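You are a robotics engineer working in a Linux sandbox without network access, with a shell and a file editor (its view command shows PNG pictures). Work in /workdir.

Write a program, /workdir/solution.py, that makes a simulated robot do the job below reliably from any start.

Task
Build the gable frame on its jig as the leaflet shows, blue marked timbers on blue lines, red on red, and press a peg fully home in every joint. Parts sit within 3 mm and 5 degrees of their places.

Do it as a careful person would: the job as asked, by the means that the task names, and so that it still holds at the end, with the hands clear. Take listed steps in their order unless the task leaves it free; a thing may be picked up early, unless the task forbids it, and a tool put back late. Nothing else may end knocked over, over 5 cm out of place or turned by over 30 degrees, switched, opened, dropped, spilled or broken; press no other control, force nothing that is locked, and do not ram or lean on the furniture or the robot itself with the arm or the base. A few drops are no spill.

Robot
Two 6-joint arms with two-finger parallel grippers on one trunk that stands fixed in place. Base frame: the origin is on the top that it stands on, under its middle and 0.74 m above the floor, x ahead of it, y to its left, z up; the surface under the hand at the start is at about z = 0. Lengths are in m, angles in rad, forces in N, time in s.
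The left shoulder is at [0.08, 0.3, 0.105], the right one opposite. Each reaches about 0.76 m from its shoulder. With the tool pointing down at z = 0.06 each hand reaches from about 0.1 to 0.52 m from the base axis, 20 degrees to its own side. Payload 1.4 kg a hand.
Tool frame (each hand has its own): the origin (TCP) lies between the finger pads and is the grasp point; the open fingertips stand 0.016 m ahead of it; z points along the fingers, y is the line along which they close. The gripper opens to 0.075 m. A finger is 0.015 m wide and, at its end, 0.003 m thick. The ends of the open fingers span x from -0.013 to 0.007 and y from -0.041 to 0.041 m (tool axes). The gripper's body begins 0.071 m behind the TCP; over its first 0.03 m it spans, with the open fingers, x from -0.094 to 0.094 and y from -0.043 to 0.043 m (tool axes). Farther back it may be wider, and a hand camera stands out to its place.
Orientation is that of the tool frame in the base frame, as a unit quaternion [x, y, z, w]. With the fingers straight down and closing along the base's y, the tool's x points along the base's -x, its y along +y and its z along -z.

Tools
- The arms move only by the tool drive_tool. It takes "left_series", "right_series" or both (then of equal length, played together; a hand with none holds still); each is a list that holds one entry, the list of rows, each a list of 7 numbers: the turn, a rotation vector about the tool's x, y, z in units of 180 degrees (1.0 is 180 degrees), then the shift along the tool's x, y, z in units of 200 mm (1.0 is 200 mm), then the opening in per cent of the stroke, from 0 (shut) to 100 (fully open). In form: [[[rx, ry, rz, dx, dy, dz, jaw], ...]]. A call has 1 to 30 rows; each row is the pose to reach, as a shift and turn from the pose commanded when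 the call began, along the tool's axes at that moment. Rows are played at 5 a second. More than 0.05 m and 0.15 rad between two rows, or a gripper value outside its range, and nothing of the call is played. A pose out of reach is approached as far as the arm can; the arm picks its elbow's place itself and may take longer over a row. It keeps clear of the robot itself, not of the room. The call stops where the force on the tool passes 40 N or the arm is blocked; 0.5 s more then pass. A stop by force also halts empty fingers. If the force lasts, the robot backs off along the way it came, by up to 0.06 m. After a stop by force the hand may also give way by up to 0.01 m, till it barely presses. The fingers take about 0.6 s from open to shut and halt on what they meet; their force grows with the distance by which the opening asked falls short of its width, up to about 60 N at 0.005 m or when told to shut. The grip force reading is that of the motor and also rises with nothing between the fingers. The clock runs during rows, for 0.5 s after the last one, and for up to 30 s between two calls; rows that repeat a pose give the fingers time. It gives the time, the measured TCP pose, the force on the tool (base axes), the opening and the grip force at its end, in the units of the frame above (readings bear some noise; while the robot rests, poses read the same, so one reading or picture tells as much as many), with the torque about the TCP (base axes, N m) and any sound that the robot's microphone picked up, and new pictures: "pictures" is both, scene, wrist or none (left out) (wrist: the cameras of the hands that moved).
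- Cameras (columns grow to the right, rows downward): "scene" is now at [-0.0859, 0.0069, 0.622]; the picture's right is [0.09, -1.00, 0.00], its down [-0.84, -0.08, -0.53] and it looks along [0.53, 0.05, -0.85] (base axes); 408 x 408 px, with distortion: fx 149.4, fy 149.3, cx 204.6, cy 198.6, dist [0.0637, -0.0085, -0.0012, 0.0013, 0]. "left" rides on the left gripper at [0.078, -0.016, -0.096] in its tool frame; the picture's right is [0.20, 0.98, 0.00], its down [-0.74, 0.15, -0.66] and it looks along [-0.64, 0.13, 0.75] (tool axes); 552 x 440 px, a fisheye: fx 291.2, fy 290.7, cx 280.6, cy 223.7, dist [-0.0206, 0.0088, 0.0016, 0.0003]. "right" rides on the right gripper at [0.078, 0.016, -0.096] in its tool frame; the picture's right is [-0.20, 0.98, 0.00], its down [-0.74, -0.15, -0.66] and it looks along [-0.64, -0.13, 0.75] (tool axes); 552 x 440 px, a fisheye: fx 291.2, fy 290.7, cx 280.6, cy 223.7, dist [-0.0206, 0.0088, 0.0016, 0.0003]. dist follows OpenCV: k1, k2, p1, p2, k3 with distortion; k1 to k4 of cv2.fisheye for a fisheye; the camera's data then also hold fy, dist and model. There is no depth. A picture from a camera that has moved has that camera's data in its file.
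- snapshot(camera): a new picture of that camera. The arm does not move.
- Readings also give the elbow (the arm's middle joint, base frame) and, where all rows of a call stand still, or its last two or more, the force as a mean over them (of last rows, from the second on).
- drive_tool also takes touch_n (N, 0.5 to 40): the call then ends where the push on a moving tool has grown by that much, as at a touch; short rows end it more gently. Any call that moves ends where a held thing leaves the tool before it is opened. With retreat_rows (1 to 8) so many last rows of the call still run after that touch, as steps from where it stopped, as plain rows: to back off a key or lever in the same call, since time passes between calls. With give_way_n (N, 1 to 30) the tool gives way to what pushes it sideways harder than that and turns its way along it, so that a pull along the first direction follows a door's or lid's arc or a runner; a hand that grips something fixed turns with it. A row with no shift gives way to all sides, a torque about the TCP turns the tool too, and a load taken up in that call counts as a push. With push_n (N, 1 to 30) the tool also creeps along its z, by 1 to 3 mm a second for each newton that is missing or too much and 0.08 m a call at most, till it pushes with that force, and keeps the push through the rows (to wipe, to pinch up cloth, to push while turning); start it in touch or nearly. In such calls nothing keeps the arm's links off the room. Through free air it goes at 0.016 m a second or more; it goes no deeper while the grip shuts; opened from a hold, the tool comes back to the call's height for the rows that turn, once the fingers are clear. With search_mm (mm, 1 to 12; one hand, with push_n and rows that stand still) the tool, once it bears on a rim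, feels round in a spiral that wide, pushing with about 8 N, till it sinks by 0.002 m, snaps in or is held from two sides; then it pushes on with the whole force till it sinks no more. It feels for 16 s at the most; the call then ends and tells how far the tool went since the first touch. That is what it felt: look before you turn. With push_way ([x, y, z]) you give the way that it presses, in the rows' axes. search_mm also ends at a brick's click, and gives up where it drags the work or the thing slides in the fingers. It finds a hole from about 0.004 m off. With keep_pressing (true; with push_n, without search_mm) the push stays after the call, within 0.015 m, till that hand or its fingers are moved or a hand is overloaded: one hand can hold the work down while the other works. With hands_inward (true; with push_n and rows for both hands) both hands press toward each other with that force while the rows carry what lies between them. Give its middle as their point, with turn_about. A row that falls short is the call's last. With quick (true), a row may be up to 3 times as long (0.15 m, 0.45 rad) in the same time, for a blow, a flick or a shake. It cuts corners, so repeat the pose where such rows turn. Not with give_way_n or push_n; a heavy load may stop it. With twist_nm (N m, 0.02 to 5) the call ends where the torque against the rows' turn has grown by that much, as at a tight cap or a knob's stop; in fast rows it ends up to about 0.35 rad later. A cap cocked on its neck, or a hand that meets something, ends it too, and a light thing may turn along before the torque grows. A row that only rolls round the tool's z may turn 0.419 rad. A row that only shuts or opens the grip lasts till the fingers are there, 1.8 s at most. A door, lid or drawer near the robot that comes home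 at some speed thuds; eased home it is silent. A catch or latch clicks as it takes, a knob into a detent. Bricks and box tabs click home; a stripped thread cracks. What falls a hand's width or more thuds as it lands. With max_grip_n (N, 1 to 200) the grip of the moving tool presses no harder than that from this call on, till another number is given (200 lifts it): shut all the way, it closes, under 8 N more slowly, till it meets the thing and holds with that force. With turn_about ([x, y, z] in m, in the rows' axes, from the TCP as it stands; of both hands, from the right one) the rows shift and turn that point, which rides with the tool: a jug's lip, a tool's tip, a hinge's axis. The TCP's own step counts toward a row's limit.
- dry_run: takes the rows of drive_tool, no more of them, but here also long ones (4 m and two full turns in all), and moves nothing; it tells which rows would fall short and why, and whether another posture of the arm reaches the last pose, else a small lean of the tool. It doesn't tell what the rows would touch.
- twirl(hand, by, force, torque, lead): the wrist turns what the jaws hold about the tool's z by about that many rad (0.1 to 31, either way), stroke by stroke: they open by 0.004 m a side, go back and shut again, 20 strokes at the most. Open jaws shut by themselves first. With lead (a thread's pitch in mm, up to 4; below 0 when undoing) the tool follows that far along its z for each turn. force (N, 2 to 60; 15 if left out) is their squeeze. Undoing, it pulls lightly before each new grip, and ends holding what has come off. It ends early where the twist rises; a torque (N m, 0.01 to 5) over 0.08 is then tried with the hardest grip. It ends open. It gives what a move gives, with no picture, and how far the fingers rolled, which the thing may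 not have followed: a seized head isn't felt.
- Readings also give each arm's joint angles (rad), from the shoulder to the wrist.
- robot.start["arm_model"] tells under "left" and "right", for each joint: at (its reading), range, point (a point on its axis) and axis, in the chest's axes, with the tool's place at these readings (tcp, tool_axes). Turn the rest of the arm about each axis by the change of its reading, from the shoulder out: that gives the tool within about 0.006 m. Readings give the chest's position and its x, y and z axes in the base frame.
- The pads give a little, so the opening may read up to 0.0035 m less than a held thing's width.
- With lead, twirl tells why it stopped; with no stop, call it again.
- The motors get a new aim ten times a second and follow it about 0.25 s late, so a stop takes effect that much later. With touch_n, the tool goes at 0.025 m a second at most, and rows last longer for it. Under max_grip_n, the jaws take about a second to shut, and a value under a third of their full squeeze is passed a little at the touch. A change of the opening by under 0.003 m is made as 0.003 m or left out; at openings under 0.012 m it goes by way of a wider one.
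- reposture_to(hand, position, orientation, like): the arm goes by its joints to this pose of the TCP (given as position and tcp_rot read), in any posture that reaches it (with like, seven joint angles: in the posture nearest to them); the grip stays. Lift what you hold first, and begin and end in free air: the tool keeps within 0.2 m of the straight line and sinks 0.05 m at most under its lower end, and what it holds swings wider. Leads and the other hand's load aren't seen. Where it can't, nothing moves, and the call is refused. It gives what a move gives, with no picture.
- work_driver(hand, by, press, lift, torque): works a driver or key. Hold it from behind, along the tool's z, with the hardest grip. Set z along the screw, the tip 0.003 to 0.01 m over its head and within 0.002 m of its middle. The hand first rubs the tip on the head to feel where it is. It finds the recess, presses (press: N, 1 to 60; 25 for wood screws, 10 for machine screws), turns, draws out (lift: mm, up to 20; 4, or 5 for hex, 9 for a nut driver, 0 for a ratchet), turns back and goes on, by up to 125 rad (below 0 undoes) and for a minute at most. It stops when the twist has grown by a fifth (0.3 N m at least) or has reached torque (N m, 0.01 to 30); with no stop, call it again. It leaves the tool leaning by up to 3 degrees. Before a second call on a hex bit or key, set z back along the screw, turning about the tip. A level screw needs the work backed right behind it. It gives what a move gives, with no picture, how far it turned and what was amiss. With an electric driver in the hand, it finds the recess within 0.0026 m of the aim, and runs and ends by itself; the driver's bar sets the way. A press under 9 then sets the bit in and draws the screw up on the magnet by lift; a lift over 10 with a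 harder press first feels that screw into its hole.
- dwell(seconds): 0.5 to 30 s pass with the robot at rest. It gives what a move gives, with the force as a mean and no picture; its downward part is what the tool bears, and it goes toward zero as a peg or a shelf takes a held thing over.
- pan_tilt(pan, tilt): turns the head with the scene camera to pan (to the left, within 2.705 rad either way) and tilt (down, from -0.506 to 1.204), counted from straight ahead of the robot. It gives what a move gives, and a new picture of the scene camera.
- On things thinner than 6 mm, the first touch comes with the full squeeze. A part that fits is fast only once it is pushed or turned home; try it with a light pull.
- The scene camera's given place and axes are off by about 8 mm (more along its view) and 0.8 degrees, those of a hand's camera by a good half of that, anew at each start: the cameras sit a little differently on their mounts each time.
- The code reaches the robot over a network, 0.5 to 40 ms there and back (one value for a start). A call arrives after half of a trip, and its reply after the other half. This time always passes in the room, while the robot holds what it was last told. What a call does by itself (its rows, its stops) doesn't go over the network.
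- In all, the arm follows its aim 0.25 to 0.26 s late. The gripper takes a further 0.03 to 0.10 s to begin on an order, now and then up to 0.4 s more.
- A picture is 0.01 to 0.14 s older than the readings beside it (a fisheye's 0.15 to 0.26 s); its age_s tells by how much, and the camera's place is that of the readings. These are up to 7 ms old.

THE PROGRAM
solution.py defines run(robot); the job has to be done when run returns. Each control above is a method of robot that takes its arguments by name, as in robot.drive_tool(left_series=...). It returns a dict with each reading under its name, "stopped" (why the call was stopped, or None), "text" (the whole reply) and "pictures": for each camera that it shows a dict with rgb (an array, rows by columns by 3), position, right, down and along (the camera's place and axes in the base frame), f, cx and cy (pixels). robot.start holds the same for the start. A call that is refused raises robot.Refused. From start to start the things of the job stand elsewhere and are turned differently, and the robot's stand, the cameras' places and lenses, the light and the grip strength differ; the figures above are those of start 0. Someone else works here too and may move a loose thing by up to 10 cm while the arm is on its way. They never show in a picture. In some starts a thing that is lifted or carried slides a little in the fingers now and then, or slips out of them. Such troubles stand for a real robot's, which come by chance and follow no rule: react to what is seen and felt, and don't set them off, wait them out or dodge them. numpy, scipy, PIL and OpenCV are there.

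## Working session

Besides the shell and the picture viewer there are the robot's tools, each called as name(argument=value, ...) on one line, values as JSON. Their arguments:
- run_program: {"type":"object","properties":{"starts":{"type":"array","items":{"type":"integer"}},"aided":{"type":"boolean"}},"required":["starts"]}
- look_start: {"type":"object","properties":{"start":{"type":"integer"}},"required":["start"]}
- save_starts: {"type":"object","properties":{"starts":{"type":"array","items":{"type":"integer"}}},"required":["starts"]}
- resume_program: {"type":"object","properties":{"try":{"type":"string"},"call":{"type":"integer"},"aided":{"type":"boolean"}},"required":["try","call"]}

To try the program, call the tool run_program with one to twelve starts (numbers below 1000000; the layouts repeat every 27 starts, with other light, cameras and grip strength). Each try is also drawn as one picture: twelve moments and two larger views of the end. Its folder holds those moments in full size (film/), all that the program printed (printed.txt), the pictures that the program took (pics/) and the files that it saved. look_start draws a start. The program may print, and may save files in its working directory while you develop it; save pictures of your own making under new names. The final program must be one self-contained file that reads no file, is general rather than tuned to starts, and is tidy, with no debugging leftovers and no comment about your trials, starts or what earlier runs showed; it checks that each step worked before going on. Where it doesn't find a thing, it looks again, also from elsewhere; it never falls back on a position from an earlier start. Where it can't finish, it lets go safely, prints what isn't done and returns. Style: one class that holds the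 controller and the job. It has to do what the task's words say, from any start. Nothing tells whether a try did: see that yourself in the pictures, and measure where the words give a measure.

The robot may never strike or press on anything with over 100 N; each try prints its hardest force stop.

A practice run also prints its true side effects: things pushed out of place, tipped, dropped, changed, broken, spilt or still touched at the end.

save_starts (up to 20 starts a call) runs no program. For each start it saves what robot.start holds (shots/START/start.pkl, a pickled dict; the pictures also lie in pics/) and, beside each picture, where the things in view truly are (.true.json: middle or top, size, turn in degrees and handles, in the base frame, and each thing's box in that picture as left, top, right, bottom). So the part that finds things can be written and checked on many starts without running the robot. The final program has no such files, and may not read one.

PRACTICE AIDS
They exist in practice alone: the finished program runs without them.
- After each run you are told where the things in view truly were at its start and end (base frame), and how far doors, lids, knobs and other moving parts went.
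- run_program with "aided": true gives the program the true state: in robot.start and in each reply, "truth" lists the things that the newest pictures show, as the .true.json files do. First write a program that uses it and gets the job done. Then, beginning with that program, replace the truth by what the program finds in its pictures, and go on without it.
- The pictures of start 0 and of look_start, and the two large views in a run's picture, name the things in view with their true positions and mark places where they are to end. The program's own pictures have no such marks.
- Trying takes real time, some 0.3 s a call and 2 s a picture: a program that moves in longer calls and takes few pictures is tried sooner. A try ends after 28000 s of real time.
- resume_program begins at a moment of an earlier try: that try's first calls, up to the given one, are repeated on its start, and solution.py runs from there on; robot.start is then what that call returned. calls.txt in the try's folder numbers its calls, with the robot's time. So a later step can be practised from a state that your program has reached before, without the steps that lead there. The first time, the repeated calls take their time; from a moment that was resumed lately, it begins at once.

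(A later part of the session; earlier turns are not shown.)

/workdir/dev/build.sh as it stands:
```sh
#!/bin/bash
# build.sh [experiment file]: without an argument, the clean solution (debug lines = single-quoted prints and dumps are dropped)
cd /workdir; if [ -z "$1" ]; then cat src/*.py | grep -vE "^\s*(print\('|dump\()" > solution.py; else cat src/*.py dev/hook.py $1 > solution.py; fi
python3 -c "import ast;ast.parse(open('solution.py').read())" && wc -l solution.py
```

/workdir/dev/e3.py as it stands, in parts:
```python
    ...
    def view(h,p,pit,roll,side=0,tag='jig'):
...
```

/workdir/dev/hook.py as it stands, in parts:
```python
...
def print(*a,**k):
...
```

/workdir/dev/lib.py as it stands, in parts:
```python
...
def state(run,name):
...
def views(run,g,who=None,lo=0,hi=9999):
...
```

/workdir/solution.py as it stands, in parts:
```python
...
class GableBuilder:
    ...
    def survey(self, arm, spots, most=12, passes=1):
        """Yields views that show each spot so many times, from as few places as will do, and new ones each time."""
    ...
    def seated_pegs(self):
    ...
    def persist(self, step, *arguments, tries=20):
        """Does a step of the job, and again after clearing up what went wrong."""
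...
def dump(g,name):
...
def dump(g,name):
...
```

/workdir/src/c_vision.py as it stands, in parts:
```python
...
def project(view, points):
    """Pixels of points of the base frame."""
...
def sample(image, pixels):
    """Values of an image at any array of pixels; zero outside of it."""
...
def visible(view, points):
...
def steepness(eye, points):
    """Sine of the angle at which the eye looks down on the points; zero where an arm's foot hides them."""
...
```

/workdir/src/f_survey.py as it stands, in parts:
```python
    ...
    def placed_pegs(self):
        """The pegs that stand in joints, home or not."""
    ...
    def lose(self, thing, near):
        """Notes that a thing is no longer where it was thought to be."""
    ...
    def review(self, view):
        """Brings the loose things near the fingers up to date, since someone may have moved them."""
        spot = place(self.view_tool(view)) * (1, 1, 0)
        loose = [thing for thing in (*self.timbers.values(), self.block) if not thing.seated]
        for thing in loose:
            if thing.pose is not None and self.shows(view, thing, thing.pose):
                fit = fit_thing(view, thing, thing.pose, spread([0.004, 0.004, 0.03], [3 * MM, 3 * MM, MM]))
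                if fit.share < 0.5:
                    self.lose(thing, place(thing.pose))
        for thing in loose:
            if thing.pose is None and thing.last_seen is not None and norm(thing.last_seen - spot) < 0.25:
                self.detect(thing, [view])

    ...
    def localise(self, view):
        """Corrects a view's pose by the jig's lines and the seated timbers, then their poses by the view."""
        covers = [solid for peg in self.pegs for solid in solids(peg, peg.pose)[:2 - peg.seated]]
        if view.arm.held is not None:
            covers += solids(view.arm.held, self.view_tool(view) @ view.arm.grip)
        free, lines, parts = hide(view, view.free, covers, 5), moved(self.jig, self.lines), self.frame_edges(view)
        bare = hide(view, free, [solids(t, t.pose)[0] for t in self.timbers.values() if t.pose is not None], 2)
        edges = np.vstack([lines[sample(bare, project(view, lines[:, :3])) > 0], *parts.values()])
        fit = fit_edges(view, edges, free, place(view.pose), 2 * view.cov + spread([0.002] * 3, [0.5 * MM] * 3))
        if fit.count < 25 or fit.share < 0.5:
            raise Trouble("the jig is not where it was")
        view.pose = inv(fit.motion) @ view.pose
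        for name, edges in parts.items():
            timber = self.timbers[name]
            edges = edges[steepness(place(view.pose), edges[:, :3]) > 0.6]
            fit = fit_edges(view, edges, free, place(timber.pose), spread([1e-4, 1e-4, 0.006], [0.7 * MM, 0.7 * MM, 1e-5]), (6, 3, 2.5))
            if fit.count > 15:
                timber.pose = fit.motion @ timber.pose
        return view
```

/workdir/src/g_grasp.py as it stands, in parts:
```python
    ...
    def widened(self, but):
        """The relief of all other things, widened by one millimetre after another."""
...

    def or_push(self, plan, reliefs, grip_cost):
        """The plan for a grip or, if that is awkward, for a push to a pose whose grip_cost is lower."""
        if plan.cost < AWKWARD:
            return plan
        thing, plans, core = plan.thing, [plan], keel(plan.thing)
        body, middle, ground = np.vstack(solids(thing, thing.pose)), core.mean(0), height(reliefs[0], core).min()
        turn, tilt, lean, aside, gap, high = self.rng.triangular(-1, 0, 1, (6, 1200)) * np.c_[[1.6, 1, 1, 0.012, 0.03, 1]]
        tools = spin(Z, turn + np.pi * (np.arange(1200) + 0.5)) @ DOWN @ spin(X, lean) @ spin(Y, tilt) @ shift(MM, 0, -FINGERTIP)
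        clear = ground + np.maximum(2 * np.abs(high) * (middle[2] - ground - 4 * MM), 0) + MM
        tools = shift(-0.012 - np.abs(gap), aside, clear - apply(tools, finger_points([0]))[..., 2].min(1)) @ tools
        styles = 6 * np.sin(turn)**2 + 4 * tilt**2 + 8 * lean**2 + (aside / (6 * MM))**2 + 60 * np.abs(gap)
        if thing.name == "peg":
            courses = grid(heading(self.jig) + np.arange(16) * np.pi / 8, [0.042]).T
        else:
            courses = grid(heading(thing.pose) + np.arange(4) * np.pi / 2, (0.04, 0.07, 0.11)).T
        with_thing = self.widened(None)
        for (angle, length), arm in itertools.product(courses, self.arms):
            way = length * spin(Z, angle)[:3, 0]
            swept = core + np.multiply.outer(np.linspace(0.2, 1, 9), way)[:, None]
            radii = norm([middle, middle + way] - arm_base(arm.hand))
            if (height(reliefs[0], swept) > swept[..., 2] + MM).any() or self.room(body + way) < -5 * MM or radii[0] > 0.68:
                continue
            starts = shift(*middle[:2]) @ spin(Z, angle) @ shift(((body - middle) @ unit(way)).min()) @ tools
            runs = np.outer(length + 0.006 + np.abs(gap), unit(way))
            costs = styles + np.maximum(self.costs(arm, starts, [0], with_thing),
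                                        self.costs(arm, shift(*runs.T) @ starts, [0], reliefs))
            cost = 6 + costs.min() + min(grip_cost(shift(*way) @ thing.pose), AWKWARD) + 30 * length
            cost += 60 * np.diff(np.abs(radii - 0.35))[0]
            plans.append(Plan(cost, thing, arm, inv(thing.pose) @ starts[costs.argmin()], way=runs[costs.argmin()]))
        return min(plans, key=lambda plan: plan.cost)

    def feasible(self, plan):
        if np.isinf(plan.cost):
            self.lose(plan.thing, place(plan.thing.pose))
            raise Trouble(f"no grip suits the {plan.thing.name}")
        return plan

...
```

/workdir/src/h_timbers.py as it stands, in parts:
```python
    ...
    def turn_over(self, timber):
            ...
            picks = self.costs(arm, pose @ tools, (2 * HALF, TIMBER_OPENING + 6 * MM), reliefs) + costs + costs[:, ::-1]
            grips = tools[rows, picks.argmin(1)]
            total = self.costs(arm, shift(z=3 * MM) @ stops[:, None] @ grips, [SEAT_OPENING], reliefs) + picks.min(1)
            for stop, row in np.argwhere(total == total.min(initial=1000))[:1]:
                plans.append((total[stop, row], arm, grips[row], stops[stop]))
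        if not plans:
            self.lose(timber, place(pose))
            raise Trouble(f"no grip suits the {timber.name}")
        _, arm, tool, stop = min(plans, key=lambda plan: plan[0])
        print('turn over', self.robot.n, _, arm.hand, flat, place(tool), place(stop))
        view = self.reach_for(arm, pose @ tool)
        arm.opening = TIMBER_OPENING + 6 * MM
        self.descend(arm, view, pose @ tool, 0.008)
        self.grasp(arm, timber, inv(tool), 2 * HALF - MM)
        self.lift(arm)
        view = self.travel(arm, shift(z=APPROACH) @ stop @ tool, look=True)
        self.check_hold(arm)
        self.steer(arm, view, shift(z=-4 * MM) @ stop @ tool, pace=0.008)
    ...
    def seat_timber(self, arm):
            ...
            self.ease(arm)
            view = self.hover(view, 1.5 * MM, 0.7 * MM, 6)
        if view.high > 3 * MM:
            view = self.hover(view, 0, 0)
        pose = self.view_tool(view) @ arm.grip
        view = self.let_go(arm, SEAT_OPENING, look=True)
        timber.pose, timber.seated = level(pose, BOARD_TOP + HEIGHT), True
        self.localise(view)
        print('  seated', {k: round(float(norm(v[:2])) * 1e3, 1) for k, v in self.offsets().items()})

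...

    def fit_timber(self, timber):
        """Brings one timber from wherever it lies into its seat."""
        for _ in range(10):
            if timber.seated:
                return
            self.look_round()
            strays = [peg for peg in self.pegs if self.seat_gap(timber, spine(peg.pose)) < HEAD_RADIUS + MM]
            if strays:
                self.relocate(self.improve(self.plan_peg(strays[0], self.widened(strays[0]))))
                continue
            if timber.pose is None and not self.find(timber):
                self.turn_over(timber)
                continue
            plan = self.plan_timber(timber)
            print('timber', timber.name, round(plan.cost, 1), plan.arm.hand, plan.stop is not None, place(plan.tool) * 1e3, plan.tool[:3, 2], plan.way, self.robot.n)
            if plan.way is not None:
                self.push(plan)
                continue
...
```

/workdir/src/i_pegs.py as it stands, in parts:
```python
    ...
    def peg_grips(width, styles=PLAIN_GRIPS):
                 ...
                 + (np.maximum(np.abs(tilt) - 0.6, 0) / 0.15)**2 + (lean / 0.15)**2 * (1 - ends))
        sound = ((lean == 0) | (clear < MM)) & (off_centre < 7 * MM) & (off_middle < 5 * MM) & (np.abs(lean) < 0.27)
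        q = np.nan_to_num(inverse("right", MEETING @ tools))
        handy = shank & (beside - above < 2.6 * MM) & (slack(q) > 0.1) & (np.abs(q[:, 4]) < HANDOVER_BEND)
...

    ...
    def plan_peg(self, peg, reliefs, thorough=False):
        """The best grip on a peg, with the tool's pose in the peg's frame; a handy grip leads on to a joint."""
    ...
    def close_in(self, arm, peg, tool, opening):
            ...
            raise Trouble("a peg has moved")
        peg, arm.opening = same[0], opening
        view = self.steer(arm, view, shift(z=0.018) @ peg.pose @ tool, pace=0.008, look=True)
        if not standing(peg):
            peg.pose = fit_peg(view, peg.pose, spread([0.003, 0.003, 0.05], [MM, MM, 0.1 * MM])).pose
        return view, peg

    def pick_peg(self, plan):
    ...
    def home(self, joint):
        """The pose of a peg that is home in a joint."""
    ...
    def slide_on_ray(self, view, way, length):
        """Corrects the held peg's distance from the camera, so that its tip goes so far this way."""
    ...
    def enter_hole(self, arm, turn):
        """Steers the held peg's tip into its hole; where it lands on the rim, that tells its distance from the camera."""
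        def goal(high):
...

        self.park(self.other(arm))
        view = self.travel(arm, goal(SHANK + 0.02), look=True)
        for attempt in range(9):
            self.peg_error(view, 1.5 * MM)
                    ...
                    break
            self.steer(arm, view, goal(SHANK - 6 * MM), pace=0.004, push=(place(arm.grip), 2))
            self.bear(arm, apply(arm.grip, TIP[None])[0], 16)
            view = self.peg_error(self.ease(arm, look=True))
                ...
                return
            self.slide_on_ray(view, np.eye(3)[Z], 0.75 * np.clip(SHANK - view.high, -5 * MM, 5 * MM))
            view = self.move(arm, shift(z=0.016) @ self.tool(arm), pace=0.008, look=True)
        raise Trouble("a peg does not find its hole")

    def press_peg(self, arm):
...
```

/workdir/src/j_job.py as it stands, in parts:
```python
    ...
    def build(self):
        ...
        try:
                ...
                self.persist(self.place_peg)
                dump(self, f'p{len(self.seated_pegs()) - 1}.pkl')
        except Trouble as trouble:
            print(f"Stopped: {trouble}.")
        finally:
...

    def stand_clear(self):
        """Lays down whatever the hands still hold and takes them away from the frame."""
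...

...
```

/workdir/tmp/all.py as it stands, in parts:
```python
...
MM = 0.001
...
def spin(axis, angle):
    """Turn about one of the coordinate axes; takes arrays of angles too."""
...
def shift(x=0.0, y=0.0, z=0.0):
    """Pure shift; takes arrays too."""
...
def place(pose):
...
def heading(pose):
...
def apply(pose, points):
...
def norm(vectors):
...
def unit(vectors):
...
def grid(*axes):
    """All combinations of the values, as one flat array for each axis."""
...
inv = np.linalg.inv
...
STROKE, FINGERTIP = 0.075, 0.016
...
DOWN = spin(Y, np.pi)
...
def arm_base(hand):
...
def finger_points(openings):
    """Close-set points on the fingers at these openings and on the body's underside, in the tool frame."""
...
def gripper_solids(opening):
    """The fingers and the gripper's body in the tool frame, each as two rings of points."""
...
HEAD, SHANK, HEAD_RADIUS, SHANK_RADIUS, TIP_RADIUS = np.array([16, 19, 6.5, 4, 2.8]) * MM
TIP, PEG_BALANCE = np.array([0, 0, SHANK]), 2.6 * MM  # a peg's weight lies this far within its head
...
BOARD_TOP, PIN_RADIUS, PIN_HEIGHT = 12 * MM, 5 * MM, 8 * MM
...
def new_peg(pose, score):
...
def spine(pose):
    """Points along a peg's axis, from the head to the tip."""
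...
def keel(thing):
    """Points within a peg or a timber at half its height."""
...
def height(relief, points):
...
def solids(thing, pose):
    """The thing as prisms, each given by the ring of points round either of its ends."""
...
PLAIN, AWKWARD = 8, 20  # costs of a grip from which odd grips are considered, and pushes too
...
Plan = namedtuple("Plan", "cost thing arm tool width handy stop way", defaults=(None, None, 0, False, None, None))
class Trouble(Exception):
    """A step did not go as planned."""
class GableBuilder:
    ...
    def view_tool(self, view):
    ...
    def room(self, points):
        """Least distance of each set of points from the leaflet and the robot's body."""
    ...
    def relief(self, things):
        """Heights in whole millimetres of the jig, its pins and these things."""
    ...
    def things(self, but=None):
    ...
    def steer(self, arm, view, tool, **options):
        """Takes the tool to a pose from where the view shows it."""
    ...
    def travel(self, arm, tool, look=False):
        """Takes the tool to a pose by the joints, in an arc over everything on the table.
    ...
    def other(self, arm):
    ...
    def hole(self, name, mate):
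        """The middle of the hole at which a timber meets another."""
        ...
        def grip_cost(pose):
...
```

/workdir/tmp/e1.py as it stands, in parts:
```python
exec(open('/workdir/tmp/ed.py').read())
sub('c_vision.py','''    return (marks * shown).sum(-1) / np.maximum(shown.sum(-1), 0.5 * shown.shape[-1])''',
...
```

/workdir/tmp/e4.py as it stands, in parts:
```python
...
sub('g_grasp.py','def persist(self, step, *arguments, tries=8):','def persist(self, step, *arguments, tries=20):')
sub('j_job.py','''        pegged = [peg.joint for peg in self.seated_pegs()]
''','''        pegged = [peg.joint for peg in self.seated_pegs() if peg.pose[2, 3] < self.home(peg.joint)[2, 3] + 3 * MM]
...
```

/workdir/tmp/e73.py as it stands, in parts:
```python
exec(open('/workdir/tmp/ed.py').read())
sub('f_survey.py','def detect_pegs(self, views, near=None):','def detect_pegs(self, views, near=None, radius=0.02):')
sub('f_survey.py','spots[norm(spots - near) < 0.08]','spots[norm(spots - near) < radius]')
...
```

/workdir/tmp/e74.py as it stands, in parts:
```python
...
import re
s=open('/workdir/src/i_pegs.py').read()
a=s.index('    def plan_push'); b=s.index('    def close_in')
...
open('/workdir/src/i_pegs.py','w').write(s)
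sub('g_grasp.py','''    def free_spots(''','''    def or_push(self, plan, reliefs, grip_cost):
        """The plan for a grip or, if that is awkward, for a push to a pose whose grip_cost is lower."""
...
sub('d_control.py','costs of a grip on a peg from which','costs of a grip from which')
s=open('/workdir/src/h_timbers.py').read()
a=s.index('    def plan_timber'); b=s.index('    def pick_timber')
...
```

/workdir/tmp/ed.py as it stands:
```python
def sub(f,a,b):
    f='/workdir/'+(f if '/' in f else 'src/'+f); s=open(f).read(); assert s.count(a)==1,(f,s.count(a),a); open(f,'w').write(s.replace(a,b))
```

```bash
cd /workdir; cat > tmp/e2.py <<'E'
exec(open('/workdir/tmp/ed.py').read())
# entering
sub('i_pegs.py','''        view = self.travel(arm, goal(SHANK + 0.02), look=True)
''','''        view, offset = self.travel(arm, goal(SHANK + 0.02), look=True), np.zeros(3)
''')
sub('i_pegs.py','''            self.steer(arm, view, goal(SHANK - 6 * MM), pace=0.004, push=(place(arm.grip), 2))
''','''            self.steer(arm, view, shift(*offset) @ goal(SHANK - 9 * MM), pace=0.004)
''')
sub('i_pegs.py','''            self.slide_on_ray(view, np.eye(3)[Z], 0.75 * np.clip(SHANK - view.high, -5 * MM, 5 * MM))
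''','''            self.slide_on_ray(view, np.eye(3)[Z], 0.75 * np.clip(SHANK - view.high, -5 * MM, 5 * MM))
            miss = (apply(self.view_tool(view) @ arm.grip, TIP[None])[0] - place(self.home(arm.held.joint))) * (1, 1, 0)
            offset = np.clip(offset - 0.4 * miss, -2.5 * MM, 2.5 * MM)
''')
sub('i_pegs.py','''        """Steers the held peg's tip into its hole; where it lands on the rim, that tells its distance from the camera."""''',
'''        """Steers the held peg's tip into its hole.

        Where it lands on the rim, that tells its distance from the camera and how it drifts on the way down."""''')
# pushing
sub('g_grasp.py','''clear - apply(tools, finger_points([0]))[..., 2].min(1)) @ tools''','''clear - apply(tools, np.vstack(gripper_solids(0)[1:]))[..., 2].min(1)) @ tools''')
sub('g_grasp.py','''            costs = styles + np.maximum(self.costs(arm, starts, [0], with_thing),
                                        self.costs(arm, shift(*runs.T) @ starts, [0], reliefs))
''','''            costs = styles + self.costs(arm, starts, [0], with_thing)
            best = np.argsort(costs)[:60]
            strokes = shift(*np.multiply.outer(runs[best].T, np.linspace(0, 1, 16))) @ starts[best, None]
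            costs, starts, runs = costs[best] + self.costs(arm, strokes, [0], wary).max(1) / 2, starts[best], runs[best]
''')
sub('g_grasp.py','''        with_thing = self.widened(None)
''','''        with_thing = self.widened(None)
        frame = cv2.dilate(self.relief([other for other in self.things(thing) if other.seated]), np.ones((7, 7), np.uint8))
        wary = [np.maximum(relief, frame * (frame > BOARD_TOP / MM + PIN_HEIGHT / MM)) for relief in reliefs]
''')
E
sleep 240; cat tmp/old.txt; echo; cat tmp/new.txt
```

```text
042_start1 11 found 11 low true [0.79, 0.77, 0.66, 0.66, 0.65, 0.74] false []
042_start13 11 found 11 low true [0.78] false []
042_start15 10 found 10 low true [0.78, 0.77, 0.71] false [(0.89, (154, -263))]
042_start16 11 found 10 low true [0.79, 0.71, 0.63] false []
042_start17 11 found 11 low true [0.63, 0.71] false []
042_start18 10 found 10 low true [0.79] false [(0.86, (568, -309))]
042_start19 11 found 9 low true [0.78, 0.75, 0.74] false []
042_start2 10 found 9 low true [0.79, 0.76, 0.75] false [(0.84, (343, -461))]
040_start4 11 found 11 low true [0.78, 0.76] false []
040_start5 11 found 11 low true [0.75, 0.77] false []
040_start7 11 found 11 low true [0.78, 0.78, 0.78, 0.62, 0.61, 0.71, 0.65] false []
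040_start8 11 found 11 low true [0.78, 0.78, 0.67] false []
040_start9 10 found 10 low true [0.77, 0.64] false [(0.84, (504, -308))]
040_start10 11 found 10 low true [0.79, 0.77, 0.73] false []
040_start12 11 found 11 low true [0.79, 0.77, 0.68] false []

042_start1 11 found 11 low true [0.79, 0.77, 0.67, 0.65, 0.63, 0.74] false []
042_start13 11 found 11 low true [0.79] false []
042_start15 10 found 10 low true [0.76, 0.73, 0.71] false [(0.89, (154, -263))]
042_start16 11 found 10 low true [0.77, 0.73, 0.62] false []
042_start17 11 found 11 low true [0.76, 0.64, 0.7] false []
042_start18 10 found 10 low true [0.79] false [(0.86, (568, -310))]
042_start19 11 found 9 low true [0.79, 0.78, 0.75, 0.74] false []
042_start2 10 found 10 low true [0.79, 0.77, 0.75, 0.61] false [(0.84, (343, -461))]
040_start4 11 found 11 low true [0.79, 0.78, 0.75] false []
040_start5 11 found 11 low true [0.79, 0.75, 0.77] false []
040_start7 11 found 11 low true [0.79, 0.77, 0.77, 0.72, 0.63, 0.72, 0.65] false []
040_start8 11 found 11 low true [0.79, 0.78, 0.68] false []
040_start9 10 found 10 low true [0.78, 0.76, 0.64] false [(0.85, (504, -308))]
040_start10 11 found 10 low true [0.79, 0.78, 0.73] false []
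040_start12 11 found 11 low true [0.79, 0.74, 0.69] false []
```

```bash
cd /workdir; python3 - <<'E'
s=open('tmp/e2.py').read(); s=s[:s.index('# pushing')]
exec(s)
s=open('src/g_grasp.py').read()
a=s.index('    def or_push('); b=s.index('    def feasible(')
new='''    def pushers(self, ground, middle):
        """Poses of the shut fingers behind a thing that begins at the origin and is to go along x, and their costs."""
        turn, tilt, lean, aside, gap, high = self.rng.triangular(-1, 0, 1, (6, 1200)) * np.c_[[1.6, 1, 1, 0.012, 0.03, 2]]
        tools = spin(Z, turn + np.pi * (np.arange(1200) + 0.5)) @ DOWN @ spin(X, lean) @ spin(Y, tilt) @ shift(MM, 0, -FINGERTIP)
        lowest = apply(tools, np.vstack(gripper_solids(0)[1:]))[..., 2].min(1)
        tools = shift(-0.012 - np.abs(gap), aside, ground + MM + np.abs(high) * max(middle - ground - 4 * MM, 0) - lowest) @ tools
        return tools, 6 * np.sin(turn)**2 + 4 * tilt**2 + 8 * lean**2 + (aside / (6 * MM))**2 + 60 * np.abs(gap), np.abs(gap)

    def or_push(self, plan, reliefs, grip_cost):
        """The plan for a grip or, if that is awkward, for a push to a pose whose grip_cost is lower."""
        if plan.cost < AWKWARD:
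            return plan
        thing, plans, core = plan.thing, [plan], keel(plan.thing)
        body, middle, with_thing = np.vstack(solids(thing, thing.pose)), core.mean(0), self.widened(None)
        tools, styles, gaps = self.pushers(height(reliefs[0], core).min(), middle[2])
        frame = cv2.dilate(self.relief([other for other in self.things() if other.seated]), np.ones((7, 7), np.uint8))
        wary = [np.maximum(relief, frame * (frame * MM > BOARD_TOP + PIN_HEIGHT + MM)) for relief in reliefs]
        if thing.name == "peg":
            courses = grid(heading(self.jig) + np.arange(16) * np.pi / 8, [0.042]).T
        else:
            courses = grid(heading(thing.pose) + np.arange(4) * np.pi / 2, (0.04, 0.07, 0.11)).T
        for (angle, length), arm in itertools.product(courses, self.arms):
            way = length * spin(Z, angle)[:3, 0]
            swept = core + np.multiply.outer(np.linspace(0.2, 1, 9), way)[:, None]
            radii = norm([middle, middle + way] - arm_base(arm.hand))
            if (height(reliefs[0], swept) > swept[..., 2] + MM).any() or self.room(body + way) < -5 * MM or radii[0] > 0.68:
                continue
            starts = shift(*middle[:2]) @ spin(Z, angle) @ shift(((body - middle) @ unit(way)).min()) @ tools
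            runs = np.outer(length + 0.006 + gaps, unit(way))
            costs = styles + np.maximum(self.costs(arm, starts, [0], with_thing),
                                        self.costs(arm, shift(*runs.T) @ starts, [0], wary))
            few = np.argsort(costs)[:20]
            strokes = shift(*np.multiply.outer(runs[few].T, np.linspace(0, 1, 18))) @ starts[few, None]
            costs = np.maximum(costs[few], styles[few] + self.costs(arm, strokes, [0], wary).max(1))
            cost = 6 + costs.min() + min(grip_cost(shift(*way) @ thing.pose), AWKWARD) + 30 * length
            cost += 60 * np.diff(np.abs(radii - 0.35))[0]
            best = few[costs.argmin()]
            plans.append(Plan(cost, thing, arm, inv(thing.pose) @ starts[best], way=runs[best]))
        return min(plans, key=lambda plan: plan.cost)

'''
open('src/g_grasp.py','w').write(s[:a]+new+s[b:])
sub('f_survey.py','''                if fit.share < 0.5:
                    self.lose(thing, place(thing.pose))
''','''                if fit.share < 0.5:
                    self.lose(thing, place(thing.pose))
                elif fit.share > 0.75:
                    thing.pose = fit.pose
''')
sub('i_pegs.py','''        peg, arm.opening = same[0], opening
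''','''        peg, arm.opening = same[0], opening
        reliefs = self.widened(peg)
        if (height(reliefs[0], apply(peg.pose @ tool, finger_points([opening]))) > apply(peg.pose @ tool, finger_points([opening]))[:, 2] + 4 * MM).any():
            self.pegs, self.stirred = self.pegs + [peg], None
            raise Trouble("a peg lies closer to something than it seemed")
''')
E
python3 tmp/t105.py; cat > tmp/t109.py <<'E'
exec(open('/workdir/dev/lib.py').read())
for run,st in(('042_start19','p9.pkl'),('042_start1','p8.pkl'),('042_start1','trouble943.pkl'),('042_start1','p9.pkl')):
  g=state(run,st); g.robot=SimpleNamespace(n=0)
  for p in g.pegs:
    if p.seated: continue
    print(run,st,place(p.pose)*1e3,p.pose[:3,2],p.score)
    rel=g.widened(p); th=g.plan_peg(p,rel,True); print(' thorough',th.cost,th.width)
    t=time.time(); pl=g.or_push(th._replace(cost=np.inf),rel,lambda pose: g.plan_peg(new_peg(pose,1),rel).cost)
    if pl.way is not None: T=p.pose@pl.tool; print('  ',round(pl.cost,1),pl.way,place(T@shift(z=FINGERTIP))*1e3,T[:3,2],time.time()-t)
E
python3 tmp/t109.py
```

```text
[ 398.123 -268.203    6.5  ] [ 0.996 -0.089  0.   ] 0.7829957743538513
 plain inf 0.008 thorough 37.1458222104045 0.035
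   63.7 None [ 397.969 -268.579   21.073] [ 0.015 -0.716 -0.698]
   35.7 None [ 395.95  -264.957    4.058] [ 0.012 -0.593 -0.805]
   38.1 None [ 395.612 -266.334    5.381] [ 0.028 -0.61  -0.792]
[ 441.469 -263.721    6.5  ] [ 0.931 -0.365  0.   ] 0.7661379601969717
 plain inf 0.008 thorough 23.467371949358668 0.013000000000000001
   25.6 [0.053 0.    0.   ] [ 406.934 -259.288    8.258] [ 0.209 -0.694 -0.689]
   22.9 None [ 434.533 -258.955    3.817] [-0.008 -0.223 -0.975]
   22.7 [0.051 0.    0.   ] [ 409.37  -257.203    9.359] [ 0.076 -0.57  -0.818]
042_start19 p9.pkl [385.918  35.752  18.5  ] [-0.137 -0.991  0.   ] 0.744825014679262
 thorough 23.773698276824057 0.013000000000000001
   33.3 [-0.    0.05  0.  ] [394.467   3.558  17.643] [-0.03  -0.299 -0.954] 1.615187168121338
042_start1 p8.pkl [ 370.591 -272.233    6.5  ] [ 0.988 -0.156  0.   ] 0.6637579573566375
 thorough 13.314995270523657 0.035
   29.7 [ 0.049 -0.     0.   ] [ 340.741 -265.592    2.762] [-0.116 -0.159 -0.98 ] 4.259130954742432
042_start1 p8.pkl [365.368 126.823  18.5  ] [0.158 0.987 0.   ] 0.8308299609591779
 thorough inf 0.008
042_start1 trouble943.pkl [370.783 128.109  18.5  ] [-0.164  0.986  0.   ] 0.614716827431835
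 thorough 72.48701289843721 0.035
   35.7 [-0.   -0.05  0.  ] [380.688 161.438  18.077] [-0.194  0.632 -0.75 ] 1.421996831893921
042_start1 p9.pkl [370.783 128.109  18.5  ] [-0.164  0.986  0.   ] 0.614716827431835
 thorough 68.73918966974591 0.035
```

```bash
cd /workdir; python3 - <<'E'
exec(open('/workdir/tmp/ed.py').read())
sub('i_pegs.py','''        reliefs = self.widened(peg)
        if (height(reliefs[0], apply(peg.pose @ tool, finger_points([opening]))) > apply(peg.pose @ tool, finger_points([opening]))[:, 2] + 4 * MM).any():
''','''        fingers = apply(peg.pose @ tool, finger_points([opening - 2 * MM]))
        if (height(self.relief(self.things()), fingers) > fingers[:, 2] + 4 * MM).sum() > 2:
''')
sub('i_pegs.py','''        sound = ((lean == 0) | (clear < MM)) & (off_centre < 7 * MM) & (off_middle < 5 * MM) & (np.abs(lean) < 0.27)
''','''        sound = ((lean == 0) | (clear < MM)) & (np.abs(lean) < 0.27) & (depth > -2 * MM)
        sound &= (off_centre < 7 * MM) & (off_middle < 5 * MM)
''')
sub('f_survey.py','''        view.pose = inv(fit.motion) @ view.pose
        for name, edges in parts.items():
''','''        view.pose, view.fits = inv(fit.motion) @ view.pose, {}
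        for name, edges in parts.items():
''')
sub('f_survey.py','''            if fit.count > 15:
                timber.pose = fit.motion @ timber.pose
''','''            view.fits[name] = fit
            if fit.count > 15:
                timber.pose = fit.motion @ timber.pose
''')
E
cat > tmp/t110.py <<'E'
exec(open('/workdir/dev/lib.py').read())
import copy
for run,st,lo,hi in(('042_start19','p8.pkl',634,684),('042_start19','p9.pkl',755,815),('042_start1','p9.pkl',1500,1515),('042_start2','p9.pkl',640,700),('042_start16','p9.pkl',650,740),('042_start18','p9.pkl',700,800),('040_start7','p9.pkl',780,850),('040_start10','p9.pkl',680,750)):
    g0=state(run,st); print(run,st)
    for v in views(run,g0,'survey',lo,hi):
        g=state(run,st); g.robot=SimpleNamespace(n=0)
        if norm(place(v.pose)[:2]-place(g.jig)[:2])>0.25: continue
        try: g.localise(v)
        except Trouble: print('  ',v.n,'no jig'); continue
        oak=[ '%.1f'%sample(v.oak,project(v,spine(p.pose)[:5])).mean() for p in g.placed_pegs() if visible(v,spine(p.pose)[:5]).all() and steepness(place(v.pose),place(p.pose))>0.6]
        print('  ',v.n,' '.join(f'{n[0]}{n.split()[1][0]}:{f.count/f.share if f.share else 0:.0f}/{f.share:.2f}' for n,f in v.fits.items() if f.share),'|',' '.join(oak))
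E
python3 tmp/t110.py
```

```text
042_start19 p8.pkl
   639 tb:41/0.98 rp:44/1.00 bb:6/1.00 rb:20/1.00 rr:63/1.00 cb:9/1.00 | 0.9 0.9 1.0 0.9 0.7 0.9
   649 tb:33/0.91 rr:62/1.00 cb:9/1.00 | 0.6 0.4 0.2
   653 no jig
   659 tb:54/1.00 rp:44/1.00 rb:22/1.00 br:36/1.00 rr:78/1.00 cb:48/1.00 | 0.9 0.9 0.9 1.0 0.9 1.0
   664 tb:51/1.00 bp:50/1.00 bb:20/1.00 br:52/1.00 rr:25/0.96 cb:18/1.00 | 0.6 0.9 0.8 0.4
   670 tb:43/1.00 bp:53/1.00 bb:22/1.00 br:24/1.00 cb:17/1.00 | 1.0 0.8
   676 br:45/1.00 rr:37/0.97 cb:22/1.00 | 0.7
042_start19 p9.pkl
   755 tb:59/1.00 bp:40/1.00 bb:22/1.00 rb:12/0.17 br:71/1.00 rr:47/1.00 cb:46/1.00 | 0.9 1.0 1.0 0.0 1.0 1.0 0.8 1.0
   757 tb:44/0.98 rp:6/1.00 br:42/1.00 rr:46/1.00 cb:47/1.00 | 0.5 0.9 1.0 0.0 0.9 0.4
   763 tb:20/1.00 rp:37/1.00 rb:20/0.05 br:18/1.00 rr:52/1.00 cb:31/1.00 | 0.9 0.9 0.0 0.3 0.0 0.7
   765 tb:16/0.94 rb:12/0.17 br:22/1.00 rr:34/1.00 cb:42/1.00 | 0.0
   776 no jig
   784 tb:55/1.00 rp:29/1.00 rb:23/0.09 br:27/1.00 rr:93/1.00 cb:42/1.00 | 0.8 0.8 0.0 0.0 0.6
   799 tb:40/1.00 bp:37/1.00 bb:22/1.00 br:46/1.00 cb:20/1.00 | 0.9 0.9 1.0 0.9 0.9
   803 tb:26/1.00 br:54/1.00 rr:21/1.00 cb:29/1.00 | 1.0 0.7
   809 no jig
   815 tb:35/0.97 bp:40/0.97 br:42/1.00 | 0.9 0.8
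042_start1 p9.pkl
   1511 tb:53/0.96 br:54/1.00 rr:46/1.00 cb:43/1.00 | 1.0 1.0 0.8 0.9 0.0 0.4
   1513 tb:31/1.00 bp:30/1.00 br:61/1.00 rr:53/1.00 cb:47/1.00 | 0.8 1.0 0.8 0.9 0.0 0.0 0.8 0.9
042_start2 p9.pkl
   648 tb:21/1.00 rp:24/1.00 rb:20/1.00 br:45/1.00 rr:56/1.00 cb:20/1.00 | 0.9 0.9 0.5 0.8 0.2 0.3 0.8
   656 no jig
   661 tb:39/1.00 bp:32/1.00 bb:12/1.00 br:70/1.00 cb:25/1.00 | 1.0 0.8 0.8 0.5 0.7
   677 tb:24/0.96 bp:45/1.00 bb:21/1.00 br:76/1.00 rr:30/1.00 cb:14/1.00 | 1.0 0.9 0.2 0.5 0.8
042_start16 p9.pkl
   660 tb:30/0.87 rr:33/1.00 | 0.3 0.2 0.3
   662 tb:17/1.00 br:19/1.00 rr:71/1.00 cb:23/1.00 | 0.8
   664 tb:33/1.00 rp:13/1.00 rb:7/1.00 rr:41/1.00 cb:16/1.00 | 0.7 0.8 0.9
   676 tb:50/1.00 rp:29/1.00 rb:23/1.00 br:25/1.00 rr:87/1.00 cb:38/1.00 | 0.8 0.9 0.4 0.5 0.7
   682 no jig
   693 tb:20/0.95 bp:43/1.00 bb:22/1.00 br:71/1.00 rr:8/1.00 cb:8/1.00 | 0.9 0.8 0.1 0.5 0.8
   699 tb:36/0.94 bp:30/0.93 rp:11/1.00 bb:10/1.00 rb:21/1.00 br:17/1.00 | 0.9 0.9 0.9 0.9
   705 no jig
   707 no jig
042_start18 p9.pkl
040_start7 p9.pkl
   791 tb:18/1.00 bp:41/1.00 bb:20/1.00 br:57/1.00 | 0.8 0.5 0.2 0.5 0.0
   793 tb:39/1.00 bp:31/0.97 bb:21/1.00 rb:10/1.00 br:18/1.00 | 0.9 1.0
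   803 tb:17/1.00 br:12/1.00 | 
   805 tb:55/0.96 bp:12/1.00 bb:21/1.00 br:75/1.00 rr:44/1.00 cb:44/1.00 | 1.0 0.9 0.9 0.7 0.0
   841 tb:17/1.00 br:12/1.00 rr:73/1.00 cb:26/1.00 | 0.9
   843 rr:24/1.00 cb:10/1.00 | 0.1
040_start10 p9.pkl
   684 no jig
   690 tb:25/1.00 bp:6/1.00 rp:40/1.00 bb:21/1.00 rb:21/1.00 br:8/1.00 rr:50/1.00 cb:36/0.97 | 1.0 0.9 1.0 0.3 0.9
   699 tb:20/1.00 bp:45/1.00 bb:21/1.00 br:73/1.00 rr:17/1.00 cb:9/1.00 | 0.9 0.1 0.5 1.0
   701 tb:40/0.95 bp:30/0.93 rp:12/1.00 bb:10/1.00 rb:20/1.00 br:13/1.00 | 0.9 0.9 1.0
   709 no jig
   713 tb:65/0.98 bp:30/1.00 bb:21/1.00 rb:11/1.00 br:42/0.98 rr:9/1.00 cb:48/1.00 | 0.9 0.9 0.9 0.8
```

```bash
cd /workdir; python3 - <<'E'
exec(open('/workdir/tmp/ed.py').read())
sub('j_job.py','''                dump(self, f'p{len(self.seated_pegs()) - 1}.pkl')
''','''                dump(self, f'p{len(self.seated_pegs()) - 1}.pkl')
            self.persist(self.inspect, tries=3)
''')
sub('j_job.py','''    def stand_clear(self):''','''    def inspect(self):
        """Looks over the finished frame; a timber that is not seen in its seat counts as not seated."""
        unseen = set(self.timbers)
        for view in self.survey(self.left, np.array([place(t.pose) for t in self.timbers.values()]), 8, passes=4):
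            with contextlib.suppress(Trouble):
                unseen -= {name for name, fit in self.localise(view).fits.items() if fit.count > 8 and fit.share > 0.7}
            print('inspect', self.robot.n, unseen)
            if not unseen:
                return
        for name in unseen:
            self.timbers[name].seated = False

    def stand_clear(self):''')
s=open('src/h_timbers.py').read()
a=s.index("        print('  seated'"); b=s.index('    def fit_timber')
open('src/h_timbers.py','w').write(s[:a]+"\n"+s[b:])
sub('h_timbers.py','''        _, arm, tool, stop = min(plans, key=lambda plan: plan[0])
        print('turn over', self.robot.n, _, arm.hand''','''        arm, tool, stop = min(plans, key=lambda plan: plan[0])[1:]
        print('turn over', self.robot.n, arm.hand''')
E
dev/build.sh; awk 'length>120 {print FILENAME":"FNR": "length}' solution.py | wc -l; python3 -c "import pyflakes" ; python3 -c "import pylint"; python3 - <<'E'
import ast,re,collections
s=open('/workdir/solution.py').read(); t=ast.parse(s)
words=collections.Counter(re.findall(r'[A-Za-z_]\w*',s))
for n in ast.walk(t):
    if isinstance(n,(ast.FunctionDef,ast.ClassDef)) and words[n.name]<2: print('unused def',n.name)
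    if isinstance(n,ast.Name) and isinstance(n.ctx,ast.Store) and words[n.id]<2: print('unused name',n.id)
    if isinstance(n,ast.FunctionDef):
        st={m.id for m in ast.walk(n) if isinstance(m,ast.Name) and isinstance(m.ctx,ast.Store)}|{a.arg for a in n.args.args}
        ld={m.id for m in ast.walk(n) if isinstance(m,ast.Name) and isinstance(m.ctx,ast.Load)}
        if st-ld-{'_','self'}: print(n.name,st-ld)
E
grep -nE '.{121,}' src/*.py | grep -vE ":\s*(print\('|dump\()" | cut -c1-260
```

```text
2229 solution.py
35
unused def __init__
src/b_parts.py:126:            for radius, stations in ((HEAD_RADIUS, range(-13, 0, 3)), (SHANK_RADIUS, range(6, 16, 3))) for z in stations]
src/b_parts.py:153:    return spine(thing.pose) if thing.name == "peg" else apply(thing.pose, around(thing.outline * (1, 0.7), -HEIGHT / 2, 24))
src/b_parts.py:169:    return shift(z=np.take_along_axis(lifts, lowest[..., None], -1)[..., 0]) @ poses @ spin(Y, np.pi / 2 + tilts[lowest])
src/c_vision.py:253:    fit = fit_edges(view, exposed(view, thing, pose), view.free, place(pose) if pivot is None else pivot, cov, **options)
src/c_vision.py:347:        fit = fit_edges(view, silhouette(view, shift(*start) @ pose, outline), view.free, place(pose), cov, (4, 2.5, 2.5))
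src/e_motion.py:166:        detours = zip(self.rng.normal(size=(400, 6)) * np.linspace(0.15, 0.5, 400)[:, None], itertools.cycle((0, -1, 1)))
src/f_survey.py:19:        able &= ((places[:, 1] * SIDE[arm.hand] > -0.1) & (np.abs(places[:, 1]) < 0.62) & (places[:, 0] > 0.03))[:, None]
src/f_survey.py:64:                    fit = fit_thing(views[j], thing, poses[i], spread([0.004, 0.004, 0.03], [4 * MM, 4 * MM, MM]), radii=(5, 3, 2.5))
src/f_survey.py:65:                    if fit.share > 0.78 and fit.count > 0.25 * len(thing.edges) and well_marked(views[j], thing, fit.pose):
src/f_survey.py:150:        known = [solids(thing, thing.pose)[0] for thing in (*self.timbers.values(), self.block) if thing.pose is not None]
src/f_survey.py:185:        return min(self.arms, key=lambda arm: norm(arm_base(arm.hand) - spot)), spot * (1, 1, 0) + grid(steps, steps, [0.01]).T
src/f_survey.py:244:            fit = fit_edges(view, edges, free, place(timber.pose), spread([1e-4, 1e-4, 0.006], [0.7 * MM, 0.7 * MM, 1e-5]), (6, 3, 2.5))
src/g_grasp.py:26:            costs += 6 * (norm(tools[..., :3, 3] - place(failed)) < 0.02) * (norm(tools[..., :3, :3] - failed[:3, :3]).max(-1) < 0.35)
src/g_grasp.py:31:        turn, tilt, lean, aside, gap, high = self.rng.triangular(-1, 0, 1, (6, 1200)) * np.c_[[1.6, 1, 1, 0.012, 0.03, 2]]
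src/g_grasp.py:32:        tools = spin(Z, turn + np.pi * (np.arange(1200) + 0.5)) @ DOWN @ spin(X, lean) @ spin(Y, tilt) @ shift(MM, 0, -FINGERTIP)
src/g_grasp.py:34:        tools = shift(-0.012 - np.abs(gap), aside, ground + MM + np.abs(high) * max(middle - ground - 4 * MM, 0) - lowest) @ tools
src/g_grasp.py:35:        return tools, 6 * np.sin(turn)**2 + 4 * tilt**2 + 8 * lean**2 + (aside / (6 * MM))**2 + 60 * np.abs(gap), np.abs(gap)
src/g_grasp.py:54:            if (height(reliefs[0], swept) > swept[..., 2] + MM).any() or self.room(body + way) < -5 * MM or radii[0] > 0.68:
src/g_grasp.py:77:        x, y, turn = grid(np.arange(-0.24, 0.16, 0.03), np.arange(-0.43, 0.35, 0.035), np.arange(0, 2 * np.pi, np.pi / 8))
src/g_grasp.py:94:        """Takes the open hand to a view from over a grip, which counts as failed until something is taken up with it."""
src/g_grasp.py:144:        starts = shift(*np.insert(grid((0, -7, 7, -14, 14), (0, 5, -5)) * MM, 1, 0, 0)) @ spin(Y, [[0], [-0.12], [0.12]])
src/g_grasp.py:180:        self.move(arm, shift(z=TRAVEL_FLOOR - apply(self.tool(arm), self.hull(arm))[:, 2].min() - 0.018) @ self.tool(arm))
src/h_timbers.py:6:        """Tool poses in a timber's frame, by direction and tilt and then by place along it, and what speaks against each."""
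src/h_timbers.py:10:        tools = (shift(along, 0, -np.minimum(15 - 7 * np.abs(np.sin(tilt)), deepest) * MM) @ spin(Z, turn) @ DOWN @ spin(Y, -tilt)
src/h_timbers.py:14:        costs = (along / 0.045)**2 + (tilt / 0.5)**2 + 2 * (tilt > 0.5) + (notched / 0.01)**2 + 0.5 * (np.abs(ahead - 0.045).min(1) > 0.03)
src/h_timbers.py:47:        leaned = (shift(z=np.abs(leans) * 0.012 - HEIGHT / 2) @ spin(X, leans) @ shift(z=HEIGHT / 2))[:, None, None] @ tools
src/h_timbers.py:85:            if timber.pose is None or norm(apply(timber.pose, timber.holes) - apply(planned, timber.holes)).max() > 6 * MM:
src/h_timbers.py:95:        """Takes up a timber whose top face is not up, and lays it down flat or, if it lay flat, tipped onto its next face."""
src/i_pegs.py:28:        """A peg's pose in the tool frame when the fingers hold its head from behind, with the tip tilted toward the camera."""
src/i_pegs.py:50:            styles = np.vstack([styles[order], np.repeat(styles[order], 20, 0) + scale * self.rng.normal(size=(240, 7))])
src/i_pegs.py:82:        same = [new for new in self.detect_pegs([view], place(planned)) if norm(spine(new.pose) - spine(planned)).max() < 7 * MM]
src/i_pegs.py:118:        total += self.costs(self.right, poses[:, None] @ tools[np.argsort(costs + 99 * ~handy)[:3]], [2 * SHANK_RADIUS + PEG_ROOM], reliefs).min(1)
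src/i_pegs.py:130:        """The right hand holds out a peg by its shank, the left one takes it by the head, and the right camera measures that."""
src/i_pegs.py:146:            fit = fit_peg(view, tool @ grip, spread([0.01, 0.02, 0.01], [2 * MM, 0.1 * MM, 2.5 * MM], tool), SHANK_OUTLINE)
src/i_pegs.py:309:            plan = self.improve(min(plans, key=lambda plan: min(plan.cost, 100) + 100 * max(CLEARLY - plan.thing.score, 0)))Traceback (most recent call last):
  File "<string>", line 1, in <module>
    import pyflakes
ModuleNotFoundError: No module named 'pyflakes'
Traceback (most recent call last):
  File "<string>", line 1, in <module>
    import pylint
ModuleNotFoundError: No module named 'pylint'
```

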